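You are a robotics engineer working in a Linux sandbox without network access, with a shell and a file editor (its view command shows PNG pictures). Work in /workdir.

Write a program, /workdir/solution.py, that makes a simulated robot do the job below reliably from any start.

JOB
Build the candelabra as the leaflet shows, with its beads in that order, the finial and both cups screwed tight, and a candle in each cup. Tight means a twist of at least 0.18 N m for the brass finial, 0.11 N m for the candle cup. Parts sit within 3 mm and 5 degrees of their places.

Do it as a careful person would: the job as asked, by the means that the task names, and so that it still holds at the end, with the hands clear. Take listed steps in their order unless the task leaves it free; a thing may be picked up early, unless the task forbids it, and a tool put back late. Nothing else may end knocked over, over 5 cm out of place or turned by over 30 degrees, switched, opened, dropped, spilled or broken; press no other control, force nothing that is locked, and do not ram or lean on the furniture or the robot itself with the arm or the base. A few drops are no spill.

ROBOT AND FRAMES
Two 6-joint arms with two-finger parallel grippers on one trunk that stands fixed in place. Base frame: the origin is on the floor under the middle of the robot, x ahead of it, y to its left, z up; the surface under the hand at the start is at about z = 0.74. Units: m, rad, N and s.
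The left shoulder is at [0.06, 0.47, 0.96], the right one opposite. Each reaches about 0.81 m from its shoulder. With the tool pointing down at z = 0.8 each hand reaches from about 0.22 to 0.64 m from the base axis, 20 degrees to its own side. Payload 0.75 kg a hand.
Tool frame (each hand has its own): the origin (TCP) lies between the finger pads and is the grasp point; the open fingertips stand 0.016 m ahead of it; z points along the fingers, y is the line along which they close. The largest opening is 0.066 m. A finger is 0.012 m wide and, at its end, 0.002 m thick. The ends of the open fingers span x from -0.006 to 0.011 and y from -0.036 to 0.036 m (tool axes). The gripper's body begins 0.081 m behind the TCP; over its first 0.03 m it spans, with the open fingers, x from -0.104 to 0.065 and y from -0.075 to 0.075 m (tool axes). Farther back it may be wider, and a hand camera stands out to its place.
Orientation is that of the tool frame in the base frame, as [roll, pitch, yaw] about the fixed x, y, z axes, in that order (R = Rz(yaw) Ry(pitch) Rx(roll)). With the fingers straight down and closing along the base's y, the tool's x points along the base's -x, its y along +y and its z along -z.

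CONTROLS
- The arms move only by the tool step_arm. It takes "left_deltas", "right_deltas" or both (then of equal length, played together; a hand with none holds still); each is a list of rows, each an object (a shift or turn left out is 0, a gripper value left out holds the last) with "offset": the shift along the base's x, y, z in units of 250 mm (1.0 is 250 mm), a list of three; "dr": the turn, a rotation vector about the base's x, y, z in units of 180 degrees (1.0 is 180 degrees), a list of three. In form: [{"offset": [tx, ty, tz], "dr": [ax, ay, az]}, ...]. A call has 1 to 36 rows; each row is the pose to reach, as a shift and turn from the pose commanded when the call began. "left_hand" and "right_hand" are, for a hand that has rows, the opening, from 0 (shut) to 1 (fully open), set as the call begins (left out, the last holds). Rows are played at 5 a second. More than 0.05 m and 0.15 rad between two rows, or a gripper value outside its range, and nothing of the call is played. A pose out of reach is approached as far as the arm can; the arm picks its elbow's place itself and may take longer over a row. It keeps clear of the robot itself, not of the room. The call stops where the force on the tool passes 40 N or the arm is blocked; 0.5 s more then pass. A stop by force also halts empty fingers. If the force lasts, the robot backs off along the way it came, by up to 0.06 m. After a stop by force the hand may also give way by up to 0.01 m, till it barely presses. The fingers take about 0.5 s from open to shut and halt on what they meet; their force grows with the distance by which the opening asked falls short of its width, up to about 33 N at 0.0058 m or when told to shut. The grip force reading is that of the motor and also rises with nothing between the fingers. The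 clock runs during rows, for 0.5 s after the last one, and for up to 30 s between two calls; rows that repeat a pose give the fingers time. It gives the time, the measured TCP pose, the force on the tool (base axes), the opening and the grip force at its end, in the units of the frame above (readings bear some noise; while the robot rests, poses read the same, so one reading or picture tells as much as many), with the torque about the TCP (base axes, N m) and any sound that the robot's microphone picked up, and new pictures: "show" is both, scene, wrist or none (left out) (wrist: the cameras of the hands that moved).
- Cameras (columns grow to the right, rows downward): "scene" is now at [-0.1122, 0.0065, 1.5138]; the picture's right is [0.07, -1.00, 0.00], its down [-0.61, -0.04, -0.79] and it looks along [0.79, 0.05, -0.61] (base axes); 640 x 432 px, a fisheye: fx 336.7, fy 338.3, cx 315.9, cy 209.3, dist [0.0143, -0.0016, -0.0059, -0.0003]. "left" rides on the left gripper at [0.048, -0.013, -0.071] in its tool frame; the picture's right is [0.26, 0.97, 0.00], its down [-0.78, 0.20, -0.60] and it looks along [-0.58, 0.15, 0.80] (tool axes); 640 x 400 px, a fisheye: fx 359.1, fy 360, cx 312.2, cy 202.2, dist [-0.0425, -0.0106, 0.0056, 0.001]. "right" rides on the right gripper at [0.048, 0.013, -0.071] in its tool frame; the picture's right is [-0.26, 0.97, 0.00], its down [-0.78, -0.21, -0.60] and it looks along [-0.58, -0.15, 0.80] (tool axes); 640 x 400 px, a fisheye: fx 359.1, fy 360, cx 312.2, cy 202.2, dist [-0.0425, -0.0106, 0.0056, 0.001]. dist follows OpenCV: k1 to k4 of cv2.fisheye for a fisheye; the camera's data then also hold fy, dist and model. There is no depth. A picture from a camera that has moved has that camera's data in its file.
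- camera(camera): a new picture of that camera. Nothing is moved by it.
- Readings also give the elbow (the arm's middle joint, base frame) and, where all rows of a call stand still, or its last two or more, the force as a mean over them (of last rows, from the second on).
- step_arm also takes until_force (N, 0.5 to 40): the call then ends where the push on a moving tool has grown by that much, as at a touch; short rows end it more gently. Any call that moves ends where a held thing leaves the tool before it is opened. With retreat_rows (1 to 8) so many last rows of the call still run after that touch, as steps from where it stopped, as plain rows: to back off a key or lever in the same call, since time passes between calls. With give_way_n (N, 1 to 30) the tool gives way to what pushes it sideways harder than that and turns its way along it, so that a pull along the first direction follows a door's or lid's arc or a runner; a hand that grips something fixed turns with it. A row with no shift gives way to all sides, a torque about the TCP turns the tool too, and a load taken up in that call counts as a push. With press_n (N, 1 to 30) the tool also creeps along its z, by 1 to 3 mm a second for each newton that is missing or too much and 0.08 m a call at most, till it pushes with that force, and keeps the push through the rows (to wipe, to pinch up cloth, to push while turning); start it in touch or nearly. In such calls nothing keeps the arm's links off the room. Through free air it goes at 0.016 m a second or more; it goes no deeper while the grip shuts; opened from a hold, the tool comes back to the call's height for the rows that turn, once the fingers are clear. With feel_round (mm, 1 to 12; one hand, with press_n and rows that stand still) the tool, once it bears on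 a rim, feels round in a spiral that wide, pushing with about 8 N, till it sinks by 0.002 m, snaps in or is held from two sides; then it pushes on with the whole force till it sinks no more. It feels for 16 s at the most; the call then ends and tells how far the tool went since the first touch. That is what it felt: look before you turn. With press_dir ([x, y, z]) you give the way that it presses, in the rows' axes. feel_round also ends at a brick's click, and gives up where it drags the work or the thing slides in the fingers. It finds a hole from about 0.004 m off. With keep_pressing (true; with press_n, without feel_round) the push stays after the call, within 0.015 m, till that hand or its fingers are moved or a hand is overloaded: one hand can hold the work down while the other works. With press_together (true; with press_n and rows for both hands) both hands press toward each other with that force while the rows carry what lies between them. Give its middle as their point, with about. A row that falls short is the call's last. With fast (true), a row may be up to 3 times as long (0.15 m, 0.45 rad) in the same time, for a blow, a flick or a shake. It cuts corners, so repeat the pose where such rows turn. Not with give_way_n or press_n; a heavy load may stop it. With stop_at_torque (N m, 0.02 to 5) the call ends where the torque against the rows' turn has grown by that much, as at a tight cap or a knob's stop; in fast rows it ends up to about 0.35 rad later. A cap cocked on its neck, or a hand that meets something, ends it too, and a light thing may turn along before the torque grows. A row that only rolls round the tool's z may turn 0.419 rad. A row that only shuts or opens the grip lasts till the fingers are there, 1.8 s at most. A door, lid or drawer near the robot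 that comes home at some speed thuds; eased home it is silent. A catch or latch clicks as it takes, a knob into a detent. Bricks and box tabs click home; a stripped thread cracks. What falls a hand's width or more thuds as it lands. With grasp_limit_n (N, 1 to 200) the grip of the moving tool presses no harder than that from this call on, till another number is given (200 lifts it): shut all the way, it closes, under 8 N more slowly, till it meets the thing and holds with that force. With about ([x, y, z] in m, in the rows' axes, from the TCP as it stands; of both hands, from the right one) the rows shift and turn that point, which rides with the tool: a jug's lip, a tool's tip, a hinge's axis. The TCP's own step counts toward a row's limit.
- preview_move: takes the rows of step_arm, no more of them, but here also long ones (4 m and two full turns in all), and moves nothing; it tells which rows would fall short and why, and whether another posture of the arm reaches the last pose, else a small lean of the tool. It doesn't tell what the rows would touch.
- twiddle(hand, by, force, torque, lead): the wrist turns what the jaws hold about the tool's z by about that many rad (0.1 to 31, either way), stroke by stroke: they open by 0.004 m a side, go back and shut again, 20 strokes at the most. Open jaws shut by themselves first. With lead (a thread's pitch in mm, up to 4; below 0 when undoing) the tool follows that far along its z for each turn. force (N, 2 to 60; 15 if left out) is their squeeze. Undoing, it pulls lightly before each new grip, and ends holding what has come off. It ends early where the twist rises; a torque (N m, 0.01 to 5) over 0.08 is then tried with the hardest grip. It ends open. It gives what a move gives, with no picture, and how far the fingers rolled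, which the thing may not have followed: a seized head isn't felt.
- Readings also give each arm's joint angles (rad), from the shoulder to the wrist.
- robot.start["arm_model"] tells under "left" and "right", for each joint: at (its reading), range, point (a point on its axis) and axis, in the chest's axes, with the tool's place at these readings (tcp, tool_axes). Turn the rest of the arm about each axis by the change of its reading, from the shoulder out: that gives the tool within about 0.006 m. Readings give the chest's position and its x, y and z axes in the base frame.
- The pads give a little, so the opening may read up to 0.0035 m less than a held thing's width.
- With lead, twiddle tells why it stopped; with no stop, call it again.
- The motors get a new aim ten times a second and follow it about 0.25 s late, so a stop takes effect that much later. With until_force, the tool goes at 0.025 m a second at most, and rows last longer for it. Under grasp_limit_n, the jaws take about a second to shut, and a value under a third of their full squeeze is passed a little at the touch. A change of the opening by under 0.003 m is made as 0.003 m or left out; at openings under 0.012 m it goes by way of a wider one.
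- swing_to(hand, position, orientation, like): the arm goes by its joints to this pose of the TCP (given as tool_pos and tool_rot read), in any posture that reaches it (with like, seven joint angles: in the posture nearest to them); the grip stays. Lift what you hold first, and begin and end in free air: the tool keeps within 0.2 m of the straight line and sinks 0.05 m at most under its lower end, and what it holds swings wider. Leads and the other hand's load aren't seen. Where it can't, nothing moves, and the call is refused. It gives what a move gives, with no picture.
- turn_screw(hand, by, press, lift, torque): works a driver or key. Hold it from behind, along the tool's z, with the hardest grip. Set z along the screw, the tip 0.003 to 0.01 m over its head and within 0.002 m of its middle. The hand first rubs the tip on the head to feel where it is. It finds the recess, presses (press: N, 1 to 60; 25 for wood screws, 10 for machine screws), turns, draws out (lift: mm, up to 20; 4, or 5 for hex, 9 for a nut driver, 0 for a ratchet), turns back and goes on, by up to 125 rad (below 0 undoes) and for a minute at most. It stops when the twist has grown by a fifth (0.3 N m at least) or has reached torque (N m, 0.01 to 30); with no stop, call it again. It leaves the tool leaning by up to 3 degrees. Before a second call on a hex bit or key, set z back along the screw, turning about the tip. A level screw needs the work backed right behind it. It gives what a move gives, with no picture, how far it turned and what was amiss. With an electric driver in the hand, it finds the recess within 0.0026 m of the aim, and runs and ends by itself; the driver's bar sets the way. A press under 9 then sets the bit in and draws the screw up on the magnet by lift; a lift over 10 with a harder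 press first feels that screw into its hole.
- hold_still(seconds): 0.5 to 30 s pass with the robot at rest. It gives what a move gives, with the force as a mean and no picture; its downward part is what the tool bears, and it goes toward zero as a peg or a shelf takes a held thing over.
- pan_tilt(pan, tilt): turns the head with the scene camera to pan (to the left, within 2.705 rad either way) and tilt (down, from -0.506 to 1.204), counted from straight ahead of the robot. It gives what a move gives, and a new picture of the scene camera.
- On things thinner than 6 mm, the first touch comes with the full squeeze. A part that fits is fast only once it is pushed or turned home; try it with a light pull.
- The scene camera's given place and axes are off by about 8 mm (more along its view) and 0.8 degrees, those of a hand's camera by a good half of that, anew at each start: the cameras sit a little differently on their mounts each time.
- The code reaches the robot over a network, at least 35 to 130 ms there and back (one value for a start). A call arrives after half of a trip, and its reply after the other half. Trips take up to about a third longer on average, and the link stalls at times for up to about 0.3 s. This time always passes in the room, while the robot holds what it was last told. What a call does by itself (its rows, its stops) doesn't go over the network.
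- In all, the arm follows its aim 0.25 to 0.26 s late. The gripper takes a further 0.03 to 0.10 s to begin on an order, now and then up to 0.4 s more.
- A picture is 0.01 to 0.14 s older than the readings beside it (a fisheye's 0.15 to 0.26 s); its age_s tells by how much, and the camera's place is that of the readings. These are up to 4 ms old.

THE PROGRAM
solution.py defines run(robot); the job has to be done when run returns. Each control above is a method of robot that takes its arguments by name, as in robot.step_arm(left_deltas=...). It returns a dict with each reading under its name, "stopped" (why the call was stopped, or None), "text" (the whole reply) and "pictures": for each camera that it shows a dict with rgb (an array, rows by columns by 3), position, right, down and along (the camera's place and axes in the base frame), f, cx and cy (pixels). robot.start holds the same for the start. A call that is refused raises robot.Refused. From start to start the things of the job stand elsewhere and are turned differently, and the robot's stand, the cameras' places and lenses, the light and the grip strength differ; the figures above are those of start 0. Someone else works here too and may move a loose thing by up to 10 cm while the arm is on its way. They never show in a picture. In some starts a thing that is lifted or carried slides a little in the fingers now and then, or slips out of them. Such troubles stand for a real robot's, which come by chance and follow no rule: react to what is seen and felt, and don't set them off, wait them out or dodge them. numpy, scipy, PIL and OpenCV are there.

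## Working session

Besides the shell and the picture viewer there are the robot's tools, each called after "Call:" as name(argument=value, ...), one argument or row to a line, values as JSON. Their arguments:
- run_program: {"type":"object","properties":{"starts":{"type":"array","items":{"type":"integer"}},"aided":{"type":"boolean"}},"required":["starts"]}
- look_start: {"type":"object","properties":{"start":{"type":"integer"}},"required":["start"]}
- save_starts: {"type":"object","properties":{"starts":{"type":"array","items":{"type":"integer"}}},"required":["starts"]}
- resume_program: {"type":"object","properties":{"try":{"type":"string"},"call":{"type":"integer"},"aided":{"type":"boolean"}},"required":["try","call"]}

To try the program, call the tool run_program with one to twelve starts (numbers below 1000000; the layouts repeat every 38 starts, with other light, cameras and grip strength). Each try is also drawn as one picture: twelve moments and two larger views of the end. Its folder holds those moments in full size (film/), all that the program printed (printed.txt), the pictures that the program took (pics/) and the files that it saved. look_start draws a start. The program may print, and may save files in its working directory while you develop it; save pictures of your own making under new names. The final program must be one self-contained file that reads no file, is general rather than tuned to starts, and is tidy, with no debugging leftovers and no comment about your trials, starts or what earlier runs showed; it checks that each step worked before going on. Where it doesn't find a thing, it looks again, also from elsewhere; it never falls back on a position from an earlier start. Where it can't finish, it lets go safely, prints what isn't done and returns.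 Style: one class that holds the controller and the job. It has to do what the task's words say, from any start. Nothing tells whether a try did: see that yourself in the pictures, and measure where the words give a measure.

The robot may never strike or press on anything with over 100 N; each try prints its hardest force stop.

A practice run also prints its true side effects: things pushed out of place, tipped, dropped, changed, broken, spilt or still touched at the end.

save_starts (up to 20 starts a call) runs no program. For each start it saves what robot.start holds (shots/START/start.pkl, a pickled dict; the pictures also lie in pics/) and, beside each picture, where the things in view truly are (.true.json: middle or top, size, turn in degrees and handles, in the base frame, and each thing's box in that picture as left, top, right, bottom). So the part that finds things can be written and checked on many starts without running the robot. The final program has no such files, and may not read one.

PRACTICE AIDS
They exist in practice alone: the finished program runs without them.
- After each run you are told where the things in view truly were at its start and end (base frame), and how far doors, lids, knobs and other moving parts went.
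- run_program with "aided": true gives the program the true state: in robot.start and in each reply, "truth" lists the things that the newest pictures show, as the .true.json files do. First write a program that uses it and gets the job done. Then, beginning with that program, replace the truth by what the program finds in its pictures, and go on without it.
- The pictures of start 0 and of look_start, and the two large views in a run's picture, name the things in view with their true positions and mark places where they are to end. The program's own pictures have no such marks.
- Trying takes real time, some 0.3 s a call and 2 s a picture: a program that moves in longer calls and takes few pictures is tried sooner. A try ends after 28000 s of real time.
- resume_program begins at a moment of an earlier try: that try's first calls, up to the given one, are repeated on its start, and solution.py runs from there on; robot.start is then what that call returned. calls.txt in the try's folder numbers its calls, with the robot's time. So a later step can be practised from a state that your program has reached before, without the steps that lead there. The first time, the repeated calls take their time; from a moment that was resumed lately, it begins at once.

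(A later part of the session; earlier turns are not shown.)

Call:
run_program(
  starts=[387,395,400,402,406,407,410,411,413,414],
)

```text
start 387: the program ran to its end; ended at 1452 s after 1193 calls; force stops 0; side effects: none; picture: runs/042_start387/film.png
truly, at the start (base frame, m): candelabra foot middle [0.422, 0.024, 0.818], turned -27.0 degrees; blue clay bead middle [0.507, 0.204, 0.755], turned -154.0 degrees; cream clay bead middle [0.309, 0.328, 0.748], turned 61.0 degrees; green clay bead middle [0.312, 0.228, 0.759], turned -48.0 degrees; candelabra arm middle [0.391, 0.481, 0.75], turned 161.0 degrees; red clay bead middle [0.24, 0.064, 0.752], turned 89.0 degrees; drip dish middle [0.233, -0.031, 0.746], turned 77.0 degrees; beeswax candle middle [0.553, -0.165, 0.795], turned -102.0 degrees; drip dish middle [0.326, -0.188, 0.746], turned -108.0 degrees; beeswax candle middle [0.539, -0.233, 0.795], turned -102.0 degrees; brass finial middle [0.38, 0.171, 0.756], turned -12.0 degrees; candle cup middle [0.301, -0.064, 0.757], turned -74.0 degrees; candle cup middle [0.228, -0.252, 0.757], turned -69.0 degrees; arm rest middle [0.495, 0.34, 0.747], turned -90.0 degrees; candle block middle [0.546, -0.199, 0.753], turned -102.0 degrees; leaflet middle [0.693, 0.105, 0.873], turned -86.0 degrees
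truly, at the end (base frame, m): candelabra foot middle [0.285, 0.014, 0.818], turned -9.0 degrees; blue clay bead middle [0.284, 0.014, 0.783], turned 175.0 degrees; cream clay bead middle [0.285, 0.014, 0.806], turned 24.0 degrees; green clay bead middle [0.285, 0.014, 0.833], turned -79.0 degrees; candelabra arm middle [0.285, 0.015, 0.862], turned 95.0 degrees; red clay bead middle [0.285, 0.014, 0.872], turned 52.0 degrees; drip dish middle [0.293, -0.07, 0.866], turned -43.0 degrees; beeswax candle middle [0.277, 0.1, 0.928], turned -70.0 degrees; drip dish middle [0.277, 0.1, 0.866], turned -165.0 degrees; beeswax candle middle [0.292, -0.07, 0.928], turned -63.0 degrees; brass finial middle [0.285, 0.014, 0.899], turned -78.0 degrees; candle cup middle [0.292, -0.07, 0.881], turned -74.0 degrees; candle cup middle [0.277, 0.099, 0.881], turned 150.0 degrees; arm rest middle [0.495, 0.34, 0.747], turned -90.0 degrees
The finial is screwed on with 0.30 N m.
The cup is screwed on with 0.23 N m.
The cup is screwed on with 0.18 N m.

start 395: the program ran to its end; ended at 1206 s after 1033 calls; force stops 0; side effects: none; picture: runs/042_start395/film.png
truly, at the start (base frame, m): candelabra foot middle [0.421, 0.043, 0.818], turned -11.0 degrees; blue clay bead middle [0.29, -0.047, 0.755], turned 57.0 degrees; cream clay bead middle [0.294, 0.155, 0.748], turned 2.0 degrees; green clay bead middle [0.299, 0.302, 0.759], turned 173.0 degrees; candelabra arm middle [0.394, 0.402, 0.75], turned -16.0 degrees; red clay bead middle [0.259, 0.232, 0.752], turned 49.0 degrees; drip dish middle [0.46, -0.094, 0.746], turned 20.0 degrees; beeswax candle middle [0.444, -0.204, 0.795], turned -113.0 degrees; drip dish middle [0.244, -0.138, 0.746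], turned -66.0 degrees; beeswax candle middle [0.416, -0.268, 0.795], turned -113.0 degrees; brass finial middle [0.476, 0.164, 0.756], turned 115.0 degrees; candle cup middle [0.218, 0.093, 0.757], turned -99.0 degrees; candle cup middle [0.328, -0.194, 0.757], turned 89.0 degrees; candle block middle [0.43, -0.236, 0.753], turned -113.0 degrees; arm rest middle [0.445, 0.29, 0.747], turned -90.0 degrees
truly, at the end (base frame, m): candelabra foot middle [0.319, 0.039, 0.818], turned -4.0 degrees; blue clay bead middle [0.318, 0.039, 0.783], turned 64.0 degrees; cream clay bead middle [0.319, 0.038, 0.806], turned -12.0 degrees; green clay bead middle [0.318, 0.039, 0.833], turned 140.0 degrees; candelabra arm middle [0.319, 0.039, 0.862], turned -105.0 degrees; red clay bead middle [0.319, 0.039, 0.872], turned 33.0 degrees; drip dish middle [0.296, -0.043, 0.866], turned 34.0 degrees; beeswax candle middle [0.296, -0.042, 0.928], turned -89.0 degrees; drip dish middle [0.342, 0.12, 0.866], turned -143.0 degrees; beeswax candle middle [0.341, 0.121, 0.928], turned 45.0 degrees; brass finial middle [0.319, 0.039, 0.899], turned 76.0 degrees; candle cup middle [0.341, 0.121, 0.881], turned 29.0 degrees; candle cup middle [0.296, -0.043, 0.881], turned 99.0 degrees; arm rest middle [0.445, 0.29, 0.747], turned -90.0 degrees
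The finial is screwed on with 0.33 N m.
The cup is screwed on with 0.22 N m.
The cup is screwed on with 0.23 N m.

start 400: the program ran to its end; ended at 1236 s after 1038 calls; force stops 0; side effects: none; picture: runs/042_start400/film.png
truly, at the start (base frame, m): candelabra foot middle [0.383, 0.012, 0.818], turned 86.0 degrees; blue clay bead middle [0.398, 0.214, 0.755], turned -98.0 degrees; cream clay bead middle [0.276, 0.195, 0.748], turned -73.0 degrees; green clay bead middle [0.423, 0.36, 0.759], turned -177.0 degrees; candelabra arm middle [0.539, 0.323, 0.764], turned 86.0 degrees; red clay bead middle [0.485, 0.159, 0.752], turned 147.0 degrees; drip dish middle [0.264, 0.069, 0.746], turned -5.0 degrees; beeswax candle middle [0.525, -0.059, 0.795], turned -89.0 degrees; drip dish middle [0.493, -0.285, 0.746], turned -169.0 degrees; beeswax candle middle [0.527, -0.129, 0.795], turned -89.0 degrees; brass finial middle [0.246, -0.062, 0.756], turned 178.0 degrees; candle cup middle [0.411, -0.099, 0.757], turned 6.0 degrees; candle cup middle [0.312, -0.145, 0.757], turned 135.0 degrees; candle block middle [0.526, -0.094, 0.753], turned -89.0 degrees; leaflet middle [0.679, -0.024, 0.873], turned -89.0 degrees
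truly, at the end (base frame, m): candelabra foot middle [0.307, 0.042, 0.818], turned 85.0 degrees; blue clay bead middle [0.307, 0.043, 0.783], turned -131.0 degrees; cream clay bead middle [0.307, 0.043, 0.806], turned -94.0 degrees; green clay bead middle [0.307, 0.042, 0.833], turned 125.0 degrees; candelabra arm middle [0.307, 0.043, 0.862], turned 90.0 degrees; red clay bead middle [0.307, 0.042, 0.872], turned 78.0 degrees; drip dish middle [0.307, 0.128, 0.866], turned -8.0 degrees; beeswax candle middle [0.307, 0.127, 0.928], turned -31.0 degrees; drip dish middle [0.307, -0.042, 0.866], turned -144.0 degrees; beeswax candle middle [0.307, -0.042, 0.928], turned -60.0 degrees; brass finial middle [0.307, 0.042, 0.899], turned -99.0 degrees; candle cup middle [0.307, -0.042, 0.881], turned 55.0 degrees; candle cup middle [0.307, 0.128, 0.881], turned 26.0 degrees
The finial is screwed on with 0.25 N m.
The cup is screwed on with 0.21 N m.
The cup is screwed on with 0.20 N m.

start 402: the program ran to its end; ended at 1366 s after 1165 calls; force stops 0; side effects: none; picture: runs/042_start402/film.png
truly, at the start (base frame, m): candelabra foot middle [0.428, 0.142, 0.818], turned -88.0 degrees; blue clay bead middle [0.468, 0.012, 0.755], turned -52.0 degrees; cream clay bead middle [0.33, 0.331, 0.748], turned -37.0 degrees; green clay bead middle [0.54, 0.183, 0.759], turned -21.0 degrees; candelabra arm middle [0.399, 0.533, 0.75], turned 23.0 degrees; red clay bead middle [0.25, 0.381, 0.752], turned 152.0 degrees; drip dish middle [0.287, 0.23, 0.746], turned -118.0 degrees; beeswax candle middle [0.437, -0.102, 0.795], turned -130.0 degrees; drip dish middle [0.368, -0.008, 0.746], turned 7.0 degrees; beeswax candle middle [0.392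, -0.156, 0.795], turned -130.0 degrees; brass finial middle [0.246, -0.078, 0.756], turned 37.0 degrees; candle cup middle [0.427, 0.253, 0.757], turned 49.0 degrees; candle cup middle [0.3, 0.028, 0.757], turned 6.0 degrees; arm rest middle [0.495, 0.39, 0.747], turned -90.0 degrees; candle block middle [0.415, -0.129, 0.753], turned -130.0 degrees; leaflet middle [0.719, 0.117, 0.873], turned -83.0 degrees
truly, at the end (base frame, m): candelabra foot middle [0.346, 0.171, 0.818], turned -65.0 degrees; blue clay bead middle [0.346, 0.171, 0.783], turned -66.0 degrees; cream clay bead middle [0.346, 0.171, 0.806], turned -75.0 degrees; green clay bead middle [0.347, 0.171, 0.833], turned -59.0 degrees; candelabra arm middle [0.346, 0.171, 0.862], turned -35.0 degrees; red clay bead middle [0.346, 0.171, 0.872], turned 117.0 degrees; drip dish middle [0.277, 0.221, 0.866], turned -126.0 degrees; beeswax candle middle [0.416, 0.122, 0.928], turned -125.0 degrees; drip dish middle [0.415, 0.123, 0.866], turned 24.0 degrees; beeswax candle middle [0.277, 0.22, 0.928], turned 107.0 degrees; brass finial middle [0.346, 0.171, 0.899], turned 139.0 degrees; candle cup middle [0.416, 0.122, 0.881], turned 46.0 degrees; candle cup middle [0.277, 0.22, 0.881], turned 6.0 degrees; arm rest middle [0.495, 0.39, 0.747], turned -90.0 degrees
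The finial is screwed on with 0.23 N m.
The cup is screwed on with 0.18 N m.
The cup is screwed on with 0.18 N m.

start 406: the program ran to its end; ended at 1476 s after 1214 calls; force stops 0; side effects: none; picture: runs/042_start406/film.png
truly, at the start (base frame, m): candelabra foot middle [0.481, -0.073, 0.818], turned 76.0 degrees; blue clay bead middle [0.358, 0.098, 0.755], turned 25.0 degrees; cream clay bead middle [0.54, 0.258, 0.748], turned 40.0 degrees; green clay bead middle [0.334, 0.203, 0.759], turned -135.0 degrees; candelabra arm middle [0.502, 0.22, 0.76], turned -98.0 degrees; red clay bead middle [0.393, 0.336, 0.752], turned 106.0 degrees; drip dish middle [0.284, -0.176, 0.746], turned -138.0 degrees; beeswax candle middle [0.42, -0.216, 0.795], turned -113.0 degrees; drip dish middle [0.343, 0.001, 0.746], turned -13.0 degrees; beeswax candle middle [0.393, -0.281, 0.795], turned -113.0 degrees; brass finial middle [0.344, -0.067, 0.756], turned 43.0 degrees; candle cup middle [0.51, -0.201, 0.757], turned 6.0 degrees; candle cup middle [0.46, 0.036, 0.757], turned 90.0 degrees; candle block middle [0.406, -0.248, 0.753], turned -113.0 degrees; arm rest middle [0.472, 0.21, 0.747], turned -74.0 degrees; leaflet middle [0.689, -0.039, 0.873], turned -90.0 degrees
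truly, at the end (base frame, m): candelabra foot middle [0.343, -0.027, 0.818], turned 46.0 degrees; blue clay bead middle [0.343, -0.027, 0.783], turned 8.0 degrees; cream clay bead middle [0.343, -0.027, 0.806], turned -24.0 degrees; green clay bead middle [0.342, -0.027, 0.833], turned -96.0 degrees; candelabra arm middle [0.343, -0.027, 0.862], turned 71.0 degrees; red clay bead middle [0.342, -0.027, 0.872], turned -172.0 degrees; drip dish middle [0.369, 0.053, 0.866], turned -51.0 degrees; beeswax candle middle [0.315, -0.107, 0.928], turned -94.0 degrees; drip dish middle [0.316, -0.107, 0.866], turned -14.0 degrees; beeswax candle middle [0.37, 0.054, 0.928], turned 138.0 degrees; brass finial middle [0.343, -0.027, 0.899], turned 37.0 degrees; candle cup middle [0.316, -0.107, 0.881], turned 19.0 degrees; candle cup middle [0.37, 0.054, 0.881], turned 115.0 degrees; candle block middle [0.407, -0.248, 0.753], turned -113.0 degrees
The finial is screwed on with 0.27 N m.
The cup is screwed on with 0.18 N m.
The cup is screwed on with 0.20 N m.

start 407: the program ran to its end; ended at 1519 s after 1243 calls; force stops 0; side effects: none; picture: runs/042_start407/film.png
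truly, at the start (base frame, m): candelabra foot middle [0.525, -0.061, 0.818], turned 76.0 degrees; blue clay bead middle [0.575, 0.119, 0.755], turned -166.0 degrees; cream clay bead middle [0.581, 0.394, 0.748], turned -80.0 degrees; green clay bead middle [0.429, 0.197, 0.759], turned 157.0 degrees; candelabra arm middle [0.674, 0.263, 0.753], turned 1.0 degrees; red clay bead middle [0.36, 0.248, 0.752], turned -112.0 degrees; drip dish middle [0.407, -0.38, 0.746], turned 29.0 degrees; beeswax candle middle [0.537, -0.262, 0.795], turned -83.0 degrees; drip dish middle [0.396, -0.072, 0.746], turned 166.0 degrees; beeswax candle middle [0.545, -0.332, 0.795], turned -83.0 degrees; brass finial middle [0.506, 0.116, 0.756], turned 93.0 degrees; candle cup middle [0.406, 0.117, 0.757], turned 154.0 degrees; candle cup middle [0.721, -0.35, 0.757], turned 13.0 degrees; candle block middle [0.541, -0.297, 0.753], turned -83.0 degrees
truly, at the end (base frame, m): candelabra foot middle [0.413, 0.207, 0.818], turned 79.0 degrees; blue clay bead middle [0.413, 0.206, 0.783], turned -174.0 degrees; cream clay bead middle [0.413, 0.206, 0.806], turned -142.0 degrees; green clay bead middle [0.413, 0.206, 0.833], turned -167.0 degrees; candelabra arm middle [0.413, 0.207, 0.862], turned -84.0 degrees; red clay bead middle [0.413, 0.206, 0.872], turned -129.0 degrees; drip dish middle [0.405, 0.291, 0.866], turned 86.0 degrees; beeswax candle middle [0.421, 0.122, 0.928], turned 45.0 degrees; drip dish middle [0.422, 0.122, 0.866], turned -174.0 degrees; beeswax candle middle [0.405, 0.292, 0.928], turned -31.0 degrees; brass finial middle [0.413, 0.207, 0.899], turned 41.0 degrees; candle cup middle [0.404, 0.292, 0.881], turned 173.0 degrees; candle cup middle [0.421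, 0.122, 0.881], turned 34.0 degrees
The finial is screwed on with 0.27 N m.
The cup is screwed on with 0.23 N m.
The cup is screwed on with 0.25 N m.

start 410: the program ran to its end; ended at 1812 s after 1382 calls; force stops 0; side effects: none; picture: runs/042_start410/film.png
truly, at the start (base frame, m): candelabra foot middle [0.502, 0.005, 0.818], turned -178.0 degrees; blue clay bead middle [0.396, 0.166, 0.755], turned -168.0 degrees; cream clay bead middle [0.301, 0.309, 0.748], turned 69.0 degrees; green clay bead middle [0.352, -0.031, 0.759], turned 59.0 degrees; candelabra arm middle [0.51, 0.272, 0.764], turned -103.0 degrees; red clay bead middle [0.429, 0.339, 0.752], turned -76.0 degrees; drip dish middle [0.328, -0.127, 0.746], turned -134.0 degrees; beeswax candle middle [0.452, -0.121, 0.795], turned -81.0 degrees; drip dish middle [0.524, -0.312, 0.746], turned 38.0 degrees; beeswax candle middle [0.462, -0.19, 0.795], turned -81.0 degrees; brass finial middle [0.381, 0.23, 0.756], turned -158.0 degrees; candle cup middle [0.534, -0.117, 0.757], turned 100.0 degrees; candle cup middle [0.367, 0.067, 0.757], turned -167.0 degrees; candle block middle [0.457, -0.155, 0.753], turned -81.0 degrees; arm rest middle [0.503, 0.32, 0.747], turned -82.0 degrees
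truly, at the end (base frame, m): candelabra foot middle [0.343, 0.091, 0.818], turned 168.0 degrees; blue clay bead middle [0.343, 0.091, 0.783], turned -173.0 degrees; cream clay bead middle [0.344, 0.091, 0.806], turned 36.0 degrees; green clay bead middle [0.344, 0.091, 0.833], turned 59.0 degrees; candelabra arm middle [0.344, 0.091, 0.862], turned -156.0 degrees; red clay bead middle [0.344, 0.091, 0.872], turned -174.0 degrees; drip dish middle [0.422, 0.124, 0.866], turned -124.0 degrees; beeswax candle middle [0.266, 0.057, 0.928], turned -51.0 degrees; drip dish middle [0.267, 0.058, 0.866], turned 90.0 degrees; beeswax candle middle [0.422, 0.125, 0.928], turned 46.0 degrees; brass finial middle [0.343, 0.091, 0.899], turned -64.0 degrees; candle cup middle [0.266, 0.057, 0.881], turned 151.0 degrees; candle cup middle [0.422, 0.125, 0.881], turned -153.0 degrees; arm rest middle [0.503, 0.32, 0.747], turned -82.0 degrees
The finial has slipped out of the fingers.
The finial has slipped out of the fingers.
The finial is screwed on with 0.29 N m.
The cup is screwed on with 0.18 N m.
The cup is screwed on with 0.21 N m.

start 411: the program ran to its end; ended at 1303 s after 1078 calls; force stops 0; side effects: none; picture: runs/042_start411/film.png
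truly, at the start (base frame, m): candelabra foot middle [0.45, 0.145, 0.818], turned -5.0 degrees; blue clay bead middle [0.605, 0.065, 0.755], turned -1.0 degrees; cream clay bead middle [0.385, 0.508, 0.748], turned -133.0 degrees; green clay bead middle [0.377, 0.261, 0.759], turned 63.0 degrees; candelabra arm middle [0.595, 0.245, 0.764], turned 78.0 degrees; red clay bead middle [0.378, 0.412, 0.752], turned -53.0 degrees; drip dish middle [0.693, -0.174, 0.746], turned 151.0 degrees; beeswax candle middle [0.538, -0.013, 0.795], turned -85.0 degrees; drip dish middle [0.482, -0.216, 0.746], turned 47.0 degrees; beeswax candle middle [0.543, -0.082, 0.795], turned -85.0 degrees; brass finial middle [0.451, 0.404, 0.756], turned -32.0 degrees; candle cup middle [0.421, -0.029, 0.757], turned 151.0 degrees; candle cup middle [0.429, 0.029, 0.757], turned 146.0 degrees; arm rest middle [0.595, 0.307, 0.747], turned -81.0 degrees; candle block middle [0.54, -0.048, 0.753], turned -85.0 degrees; leaflet middle [0.834, 0.108, 0.873], turned -83.0 degrees
truly, at the end (base frame, m): candelabra foot middle [0.427, 0.235, 0.818], turned -14.0 degrees; blue clay bead middle [0.426, 0.235, 0.783], turned 5.0 degrees; cream clay bead middle [0.427, 0.234, 0.806], turned 175.0 degrees; green clay bead middle [0.426, 0.235, 0.833], turned 58.0 degrees; candelabra arm middle [0.426, 0.235, 0.862], turned 114.0 degrees; red clay bead middle [0.426, 0.235, 0.872], turned -93.0 degrees; drip dish middle [0.462, 0.157, 0.866], turned -30.0 degrees; beeswax candle middle [0.461, 0.158, 0.928], turned -87.0 degrees; drip dish middle [0.39, 0.313, 0.866], turned 30.0 degrees; beeswax candle middle [0.391, 0.313, 0.928], turned -42.0 degrees; brass finial middle [0.427, 0.235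, 0.899], turned -67.0 degrees; candle cup middle [0.391, 0.312, 0.881], turned 179.0 degrees; candle cup middle [0.461, 0.158, 0.881], turned 150.0 degrees
The finial is screwed on with 0.27 N m.
The cup is screwed on with 0.24 N m.
The cup is screwed on with 0.27 N m.

start 413: the program ran to its end; ended at 1599 s after 1201 calls; force stops 0; side effects: none; picture: runs/042_start413/film.png
truly, at the start (base frame, m): candelabra foot middle [0.429, 0.104, 0.818], turned -124.0 degrees; blue clay bead middle [0.343, 0.262, 0.755], turned 110.0 degrees; cream clay bead middle [0.298, 0.12, 0.748], turned 96.0 degrees; green clay bead middle [0.599, 0.167, 0.759], turned -140.0 degrees; candelabra arm middle [0.336, 0.493, 0.75], turned -110.0 degrees; red clay bead middle [0.273, 0.187, 0.752], turned -39.0 degrees; drip dish middle [0.491, -0.162, 0.746], turned -34.0 degrees; beeswax candle middle [0.591, -0.147, 0.795], turned -81.0 degrees; drip dish middle [0.462, -0.077, 0.746], turned -94.0 degrees; beeswax candle middle [0.602, -0.216, 0.795], turned -81.0 degrees; brass finial middle [0.738, 0.351, 0.756], turned 9.0 degrees; candle cup middle [0.293, -0.084, 0.757], turned -108.0 degrees; candle cup middle [0.589, 0.068, 0.757], turned -64.0 degrees; arm rest middle [0.545, 0.34, 0.747], turned -90.0 degrees
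truly, at the end (base frame, m): candelabra foot middle [0.337, -0.049, 0.818], turned -128.0 degrees; blue clay bead middle [0.337, -0.048, 0.783], turned -140.0 degrees; cream clay bead middle [0.337, -0.049, 0.806], turned 70.0 degrees; green clay bead middle [0.337, -0.048, 0.833], turned -177.0 degrees; candelabra arm middle [0.337, -0.048, 0.862], turned -66.0 degrees; red clay bead middle [0.337, -0.049, 0.872], turned 83.0 degrees; drip dish middle [0.371, -0.126, 0.866], turned -26.0 degrees; beeswax candle middle [0.304, 0.03, 0.928], turned -52.0 degrees; drip dish middle [0.304, 0.029, 0.866], turned -138.0 degrees; beeswax candle middle [0.371, -0.126, 0.928], turned -52.0 degrees; brass finial middle [0.337, -0.049, 0.899], turned -78.0 degrees; candle cup middle [0.371, -0.126, 0.881], turned -105.0 degrees; candle cup middle [0.303, 0.03, 0.881], turned -49.0 degrees; arm rest middle [0.545, 0.34, 0.747], turned -90.0 degrees
The finial is screwed on with 0.28 N m.
The cup is screwed on with 0.21 N m.
The cup is screwed on with 0.20 N m.

start 414: the program ran to its end; ended at 1384 s after 1168 calls; force stops 0; side effects: none; picture: runs/042_start414/film.png
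truly, at the start (base frame, m): candelabra foot middle [0.47, 0.158, 0.818], turned 97.0 degrees; blue clay bead middle [0.418, 0.015, 0.755], turned -167.0 degrees; cream clay bead middle [0.433, 0.356, 0.748], turned 137.0 degrees; green clay bead middle [0.506, 0.358, 0.759], turned 9.0 degrees; candelabra arm middle [0.656, 0.44, 0.753], turned -136.0 degrees; red clay bead middle [0.325, 0.364, 0.752], turned 150.0 degrees; drip dish middle [0.347, 0.137, 0.746], turned 179.0 degrees; beeswax candle middle [0.663, -0.046, 0.795], turned -91.0 degrees; drip dish middle [0.578, -0.046, 0.746], turned -31.0 degrees; beeswax candle middle [0.662, -0.116, 0.795], turned -91.0 degrees; brass finial middle [0.618, 0.231, 0.756], turned 26.0 degrees; candle cup middle [0.525, -0.119, 0.757], turned -178.0 degrees; candle cup middle [0.67, -0.234, 0.757], turned 112.0 degrees; arm rest middle [0.6, 0.377, 0.747], turned -87.0 degrees
truly, at the end (base frame, m): candelabra foot middle [0.394, 0.179, 0.818], turned 96.0 degrees; blue clay bead middle [0.393, 0.179, 0.783], turned -163.0 degrees; cream clay bead middle [0.393, 0.179, 0.806], turned 108.0 degrees; green clay bead middle [0.394, 0.18, 0.833], turned -22.0 degrees; candelabra arm middle [0.394, 0.18, 0.862], turned 96.0 degrees; red clay bead middle [0.393, 0.18, 0.872], turned 125.0 degrees; drip dish middle [0.384, 0.264, 0.866], turned -158.0 degrees; beeswax candle middle [0.384, 0.264, 0.928], turned 0.0 degrees; drip dish middle [0.403, 0.096, 0.866], turned -13.0 degrees; beeswax candle middle [0.403, 0.095, 0.928], turned -62.0 degrees; brass finial middle [0.394, 0.179, 0.899], turned -3.0 degrees; candle cup middle [0.384, 0.264, 0.881], turned 68.0 degrees; candle cup middle [0.403, 0.095, 0.881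], turned -7.0 degrees
The finial is screwed on with 0.26 N m.
The cup is screwed on with 0.18 N m.
The cup is screwed on with 0.22 N m.
```

```bash
cd /workdir; ls runs/042_start410/film; python - <<'E'
import cv2,glob,numpy as np
ims=[]
for d in sorted(glob.glob('/workdir/runs/042_start*')):
    f=sorted(glob.glob(d+'/pics/*_scene.png'),key=lambda p:int(p.split('/')[-1].split('_')[0]))
    print(d[-3:],[int(p.split('/')[-1].split('_')[0]) for p in f])
    im=cv2.imread(f[-1])[130:330,170:400]; im=cv2.resize(im,None,fx=1.6,fy=1.6,interpolation=cv2.INTER_CUBIC); cv2.putText(im,d[-3:],(5,20),0,.6,(0,0,255),2); ims.append(im)
cv2.imwrite('view/a.png',np.vstack([np.hstack(ims[:5]),np.hstack(ims[5:])]))
E
```

```text
00_0s.png
01_47s.png
02_123s.png
03_213s.png
04_326s.png
05_499s.png
06_715s.png
07_869s.png
08_1061s.png
09_1374s.png
10_1694s.png
11_1812s.png
387 [0, 6, 447, 1250, 1251]
395 [0, 6, 1089, 1090]
400 [0, 6, 1094, 1095]
402 [0, 6, 1196, 1223, 1224]
406 [0, 6, 1273, 1274]
407 [0, 7, 85, 1302, 1303]
410 [0, 6, 607, 655, 771, 1444, 1445]
411 [0, 6, 1135, 1136]
413 [0, 6, 47, 850, 880, 1257, 1258]
414 [0, 6, 1227, 1228]
```

View /workdir/view/a.png

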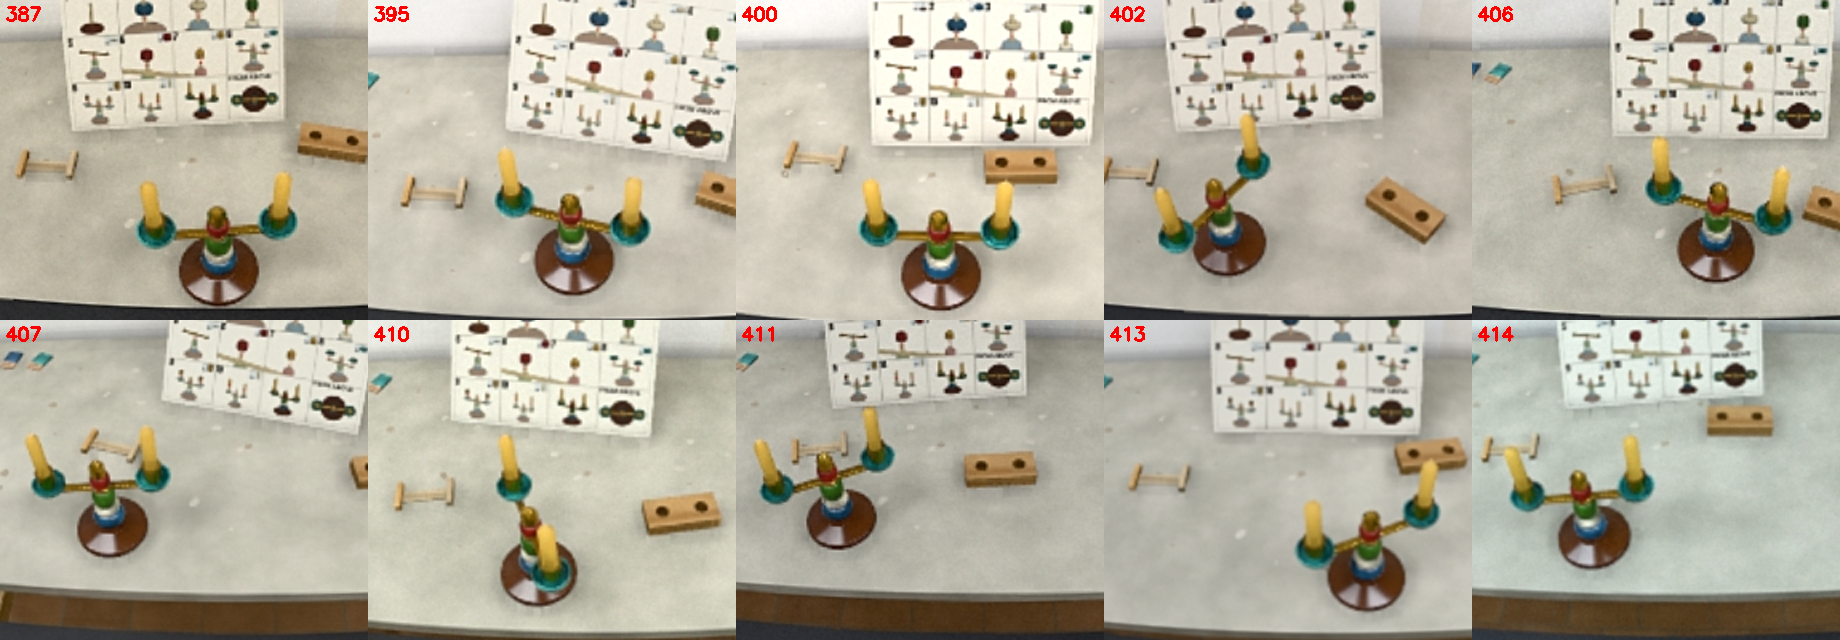

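View /workdir/runs/042_start410/film.png

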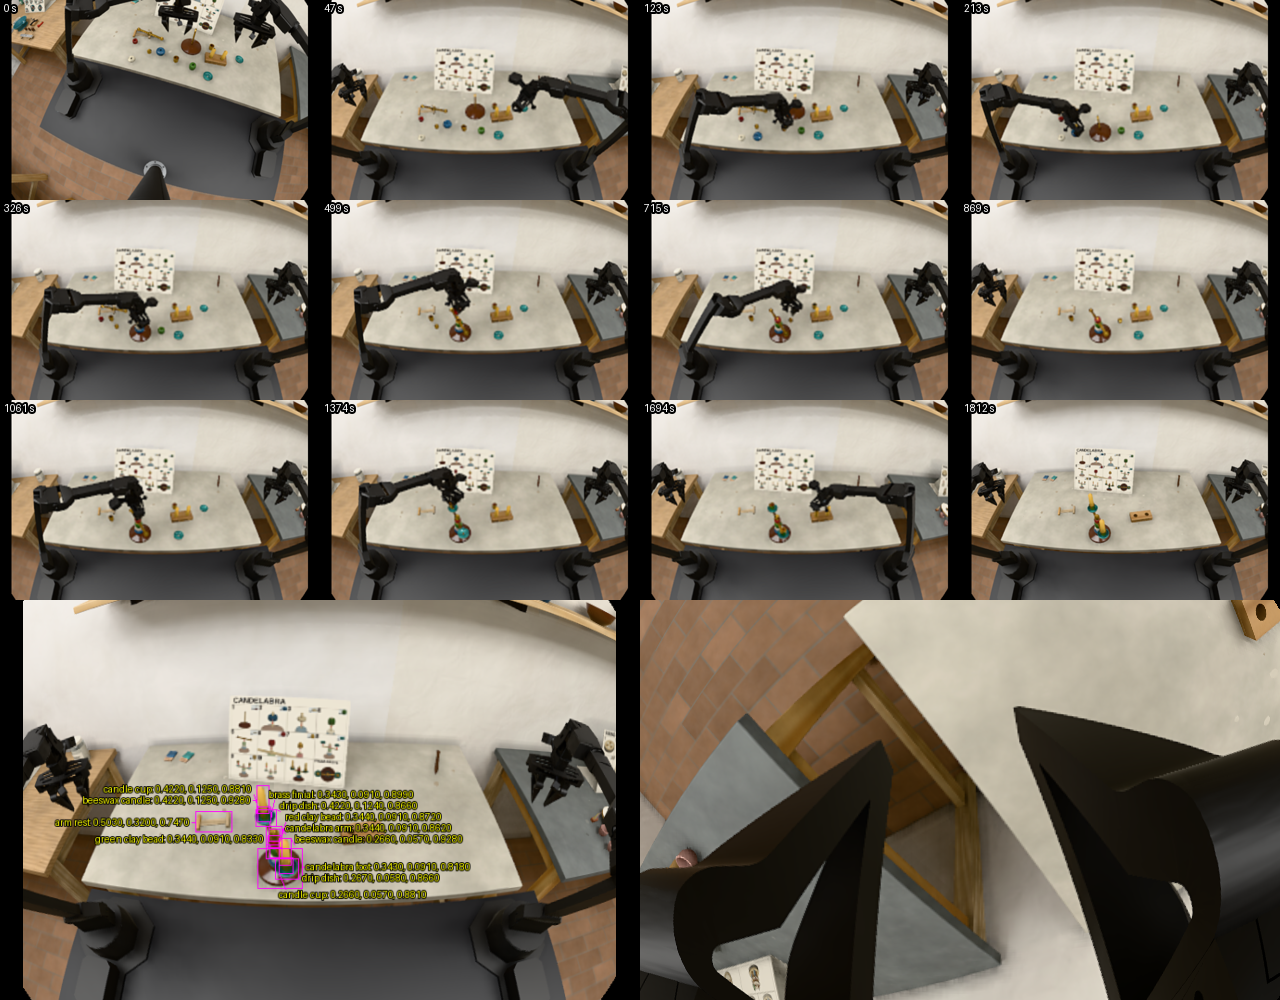

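```bash
cd /workdir; python - <<'E'
import cv2,glob,numpy as np
rows=[]
for s,n in ((387,447),(402,1196),(407,85),(410,607),(410,655),(410,771),(413,47),(413,850),(413,880)):
    d=f'/workdir/runs/042_start{s}/pics'; f={int(p.split('/')[-1].split('_')[0]):p for p in glob.glob(d+'/*.png')}
    prev=max(k for k in f if k<n)
    a=cv2.resize(cv2.imread(f[prev])[::-1,::-1],(320,200),interpolation=cv2.INTER_AREA)
    b=cv2.resize(cv2.imread(f[n])[190:330,160:440],(400,200),interpolation=cv2.INTER_CUBIC)
    im=np.hstack([a,b]); cv2.putText(im,f'{s} {prev}/{n}',(325,15),0,.5,(0,0,255),2); rows.append(im)
rows.append(rows[0]*0)
cv2.imwrite('view/a.png',np.hstack([np.vstack(rows[:5]),np.vstack(rows[5:])]))
E
cmp solution.py dev/solution_042.py && echo same; grep -c '^class ' solution.py; grep -n -E 'open\(|pickle|truth|print\(' solution.py | grep -v 'self.open\|def open'
```

```text
same
1
1185:            print(f'The {NAMES[hand.held.kind]} has slipped out of the fingers.')
1389:        print(f'The {NAMES[thing.kind]} is screwed on with {reached:.2f} N m.')
```

View /workdir/view/a.png

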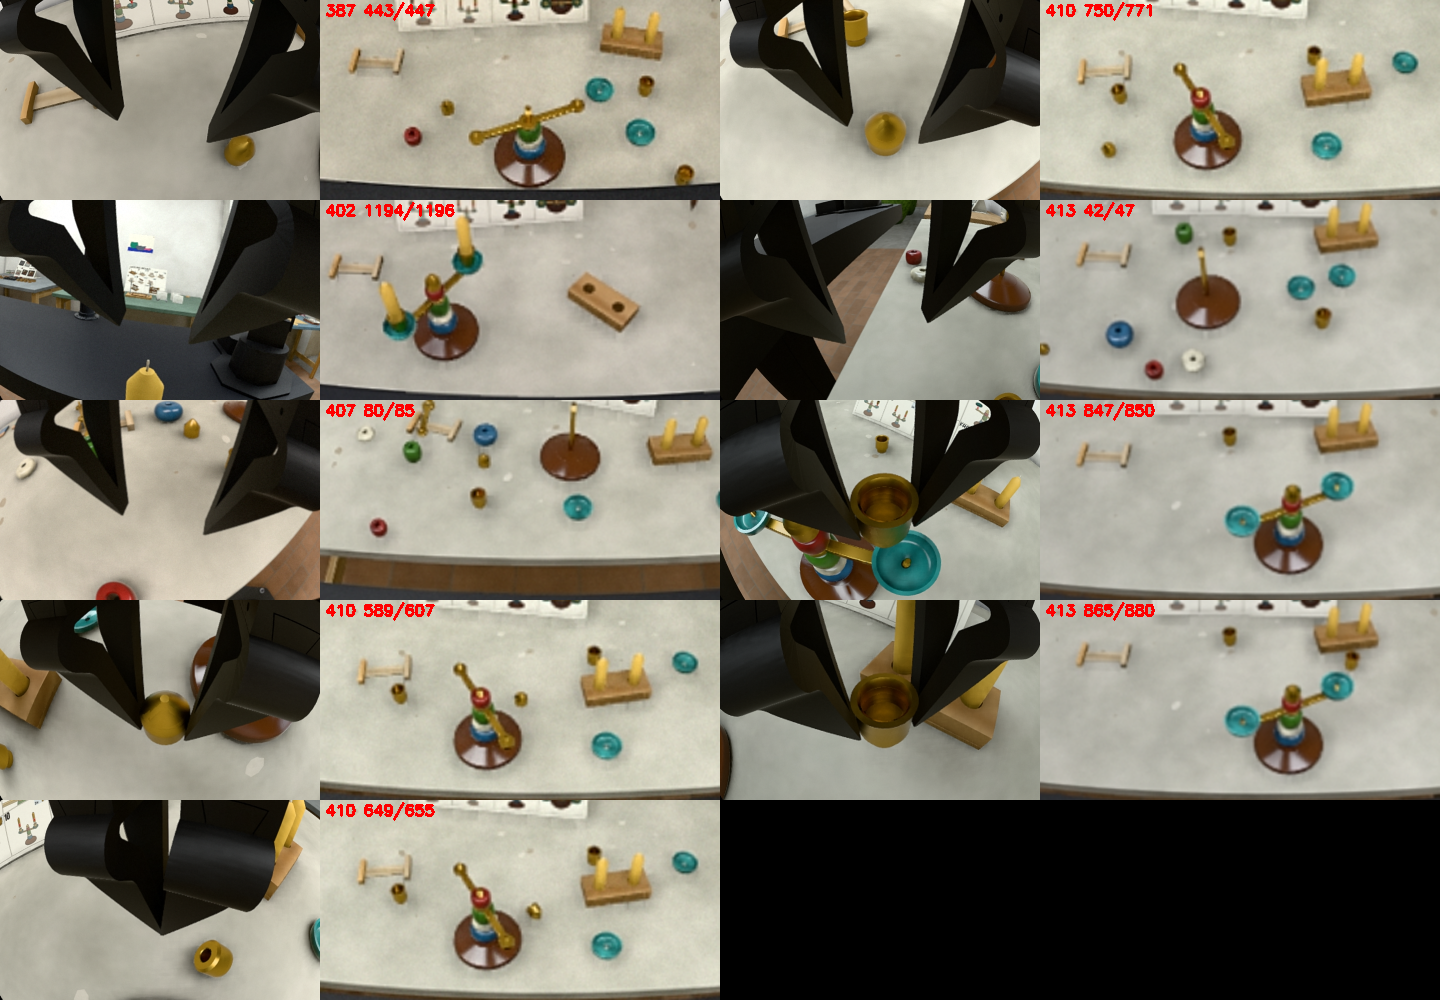

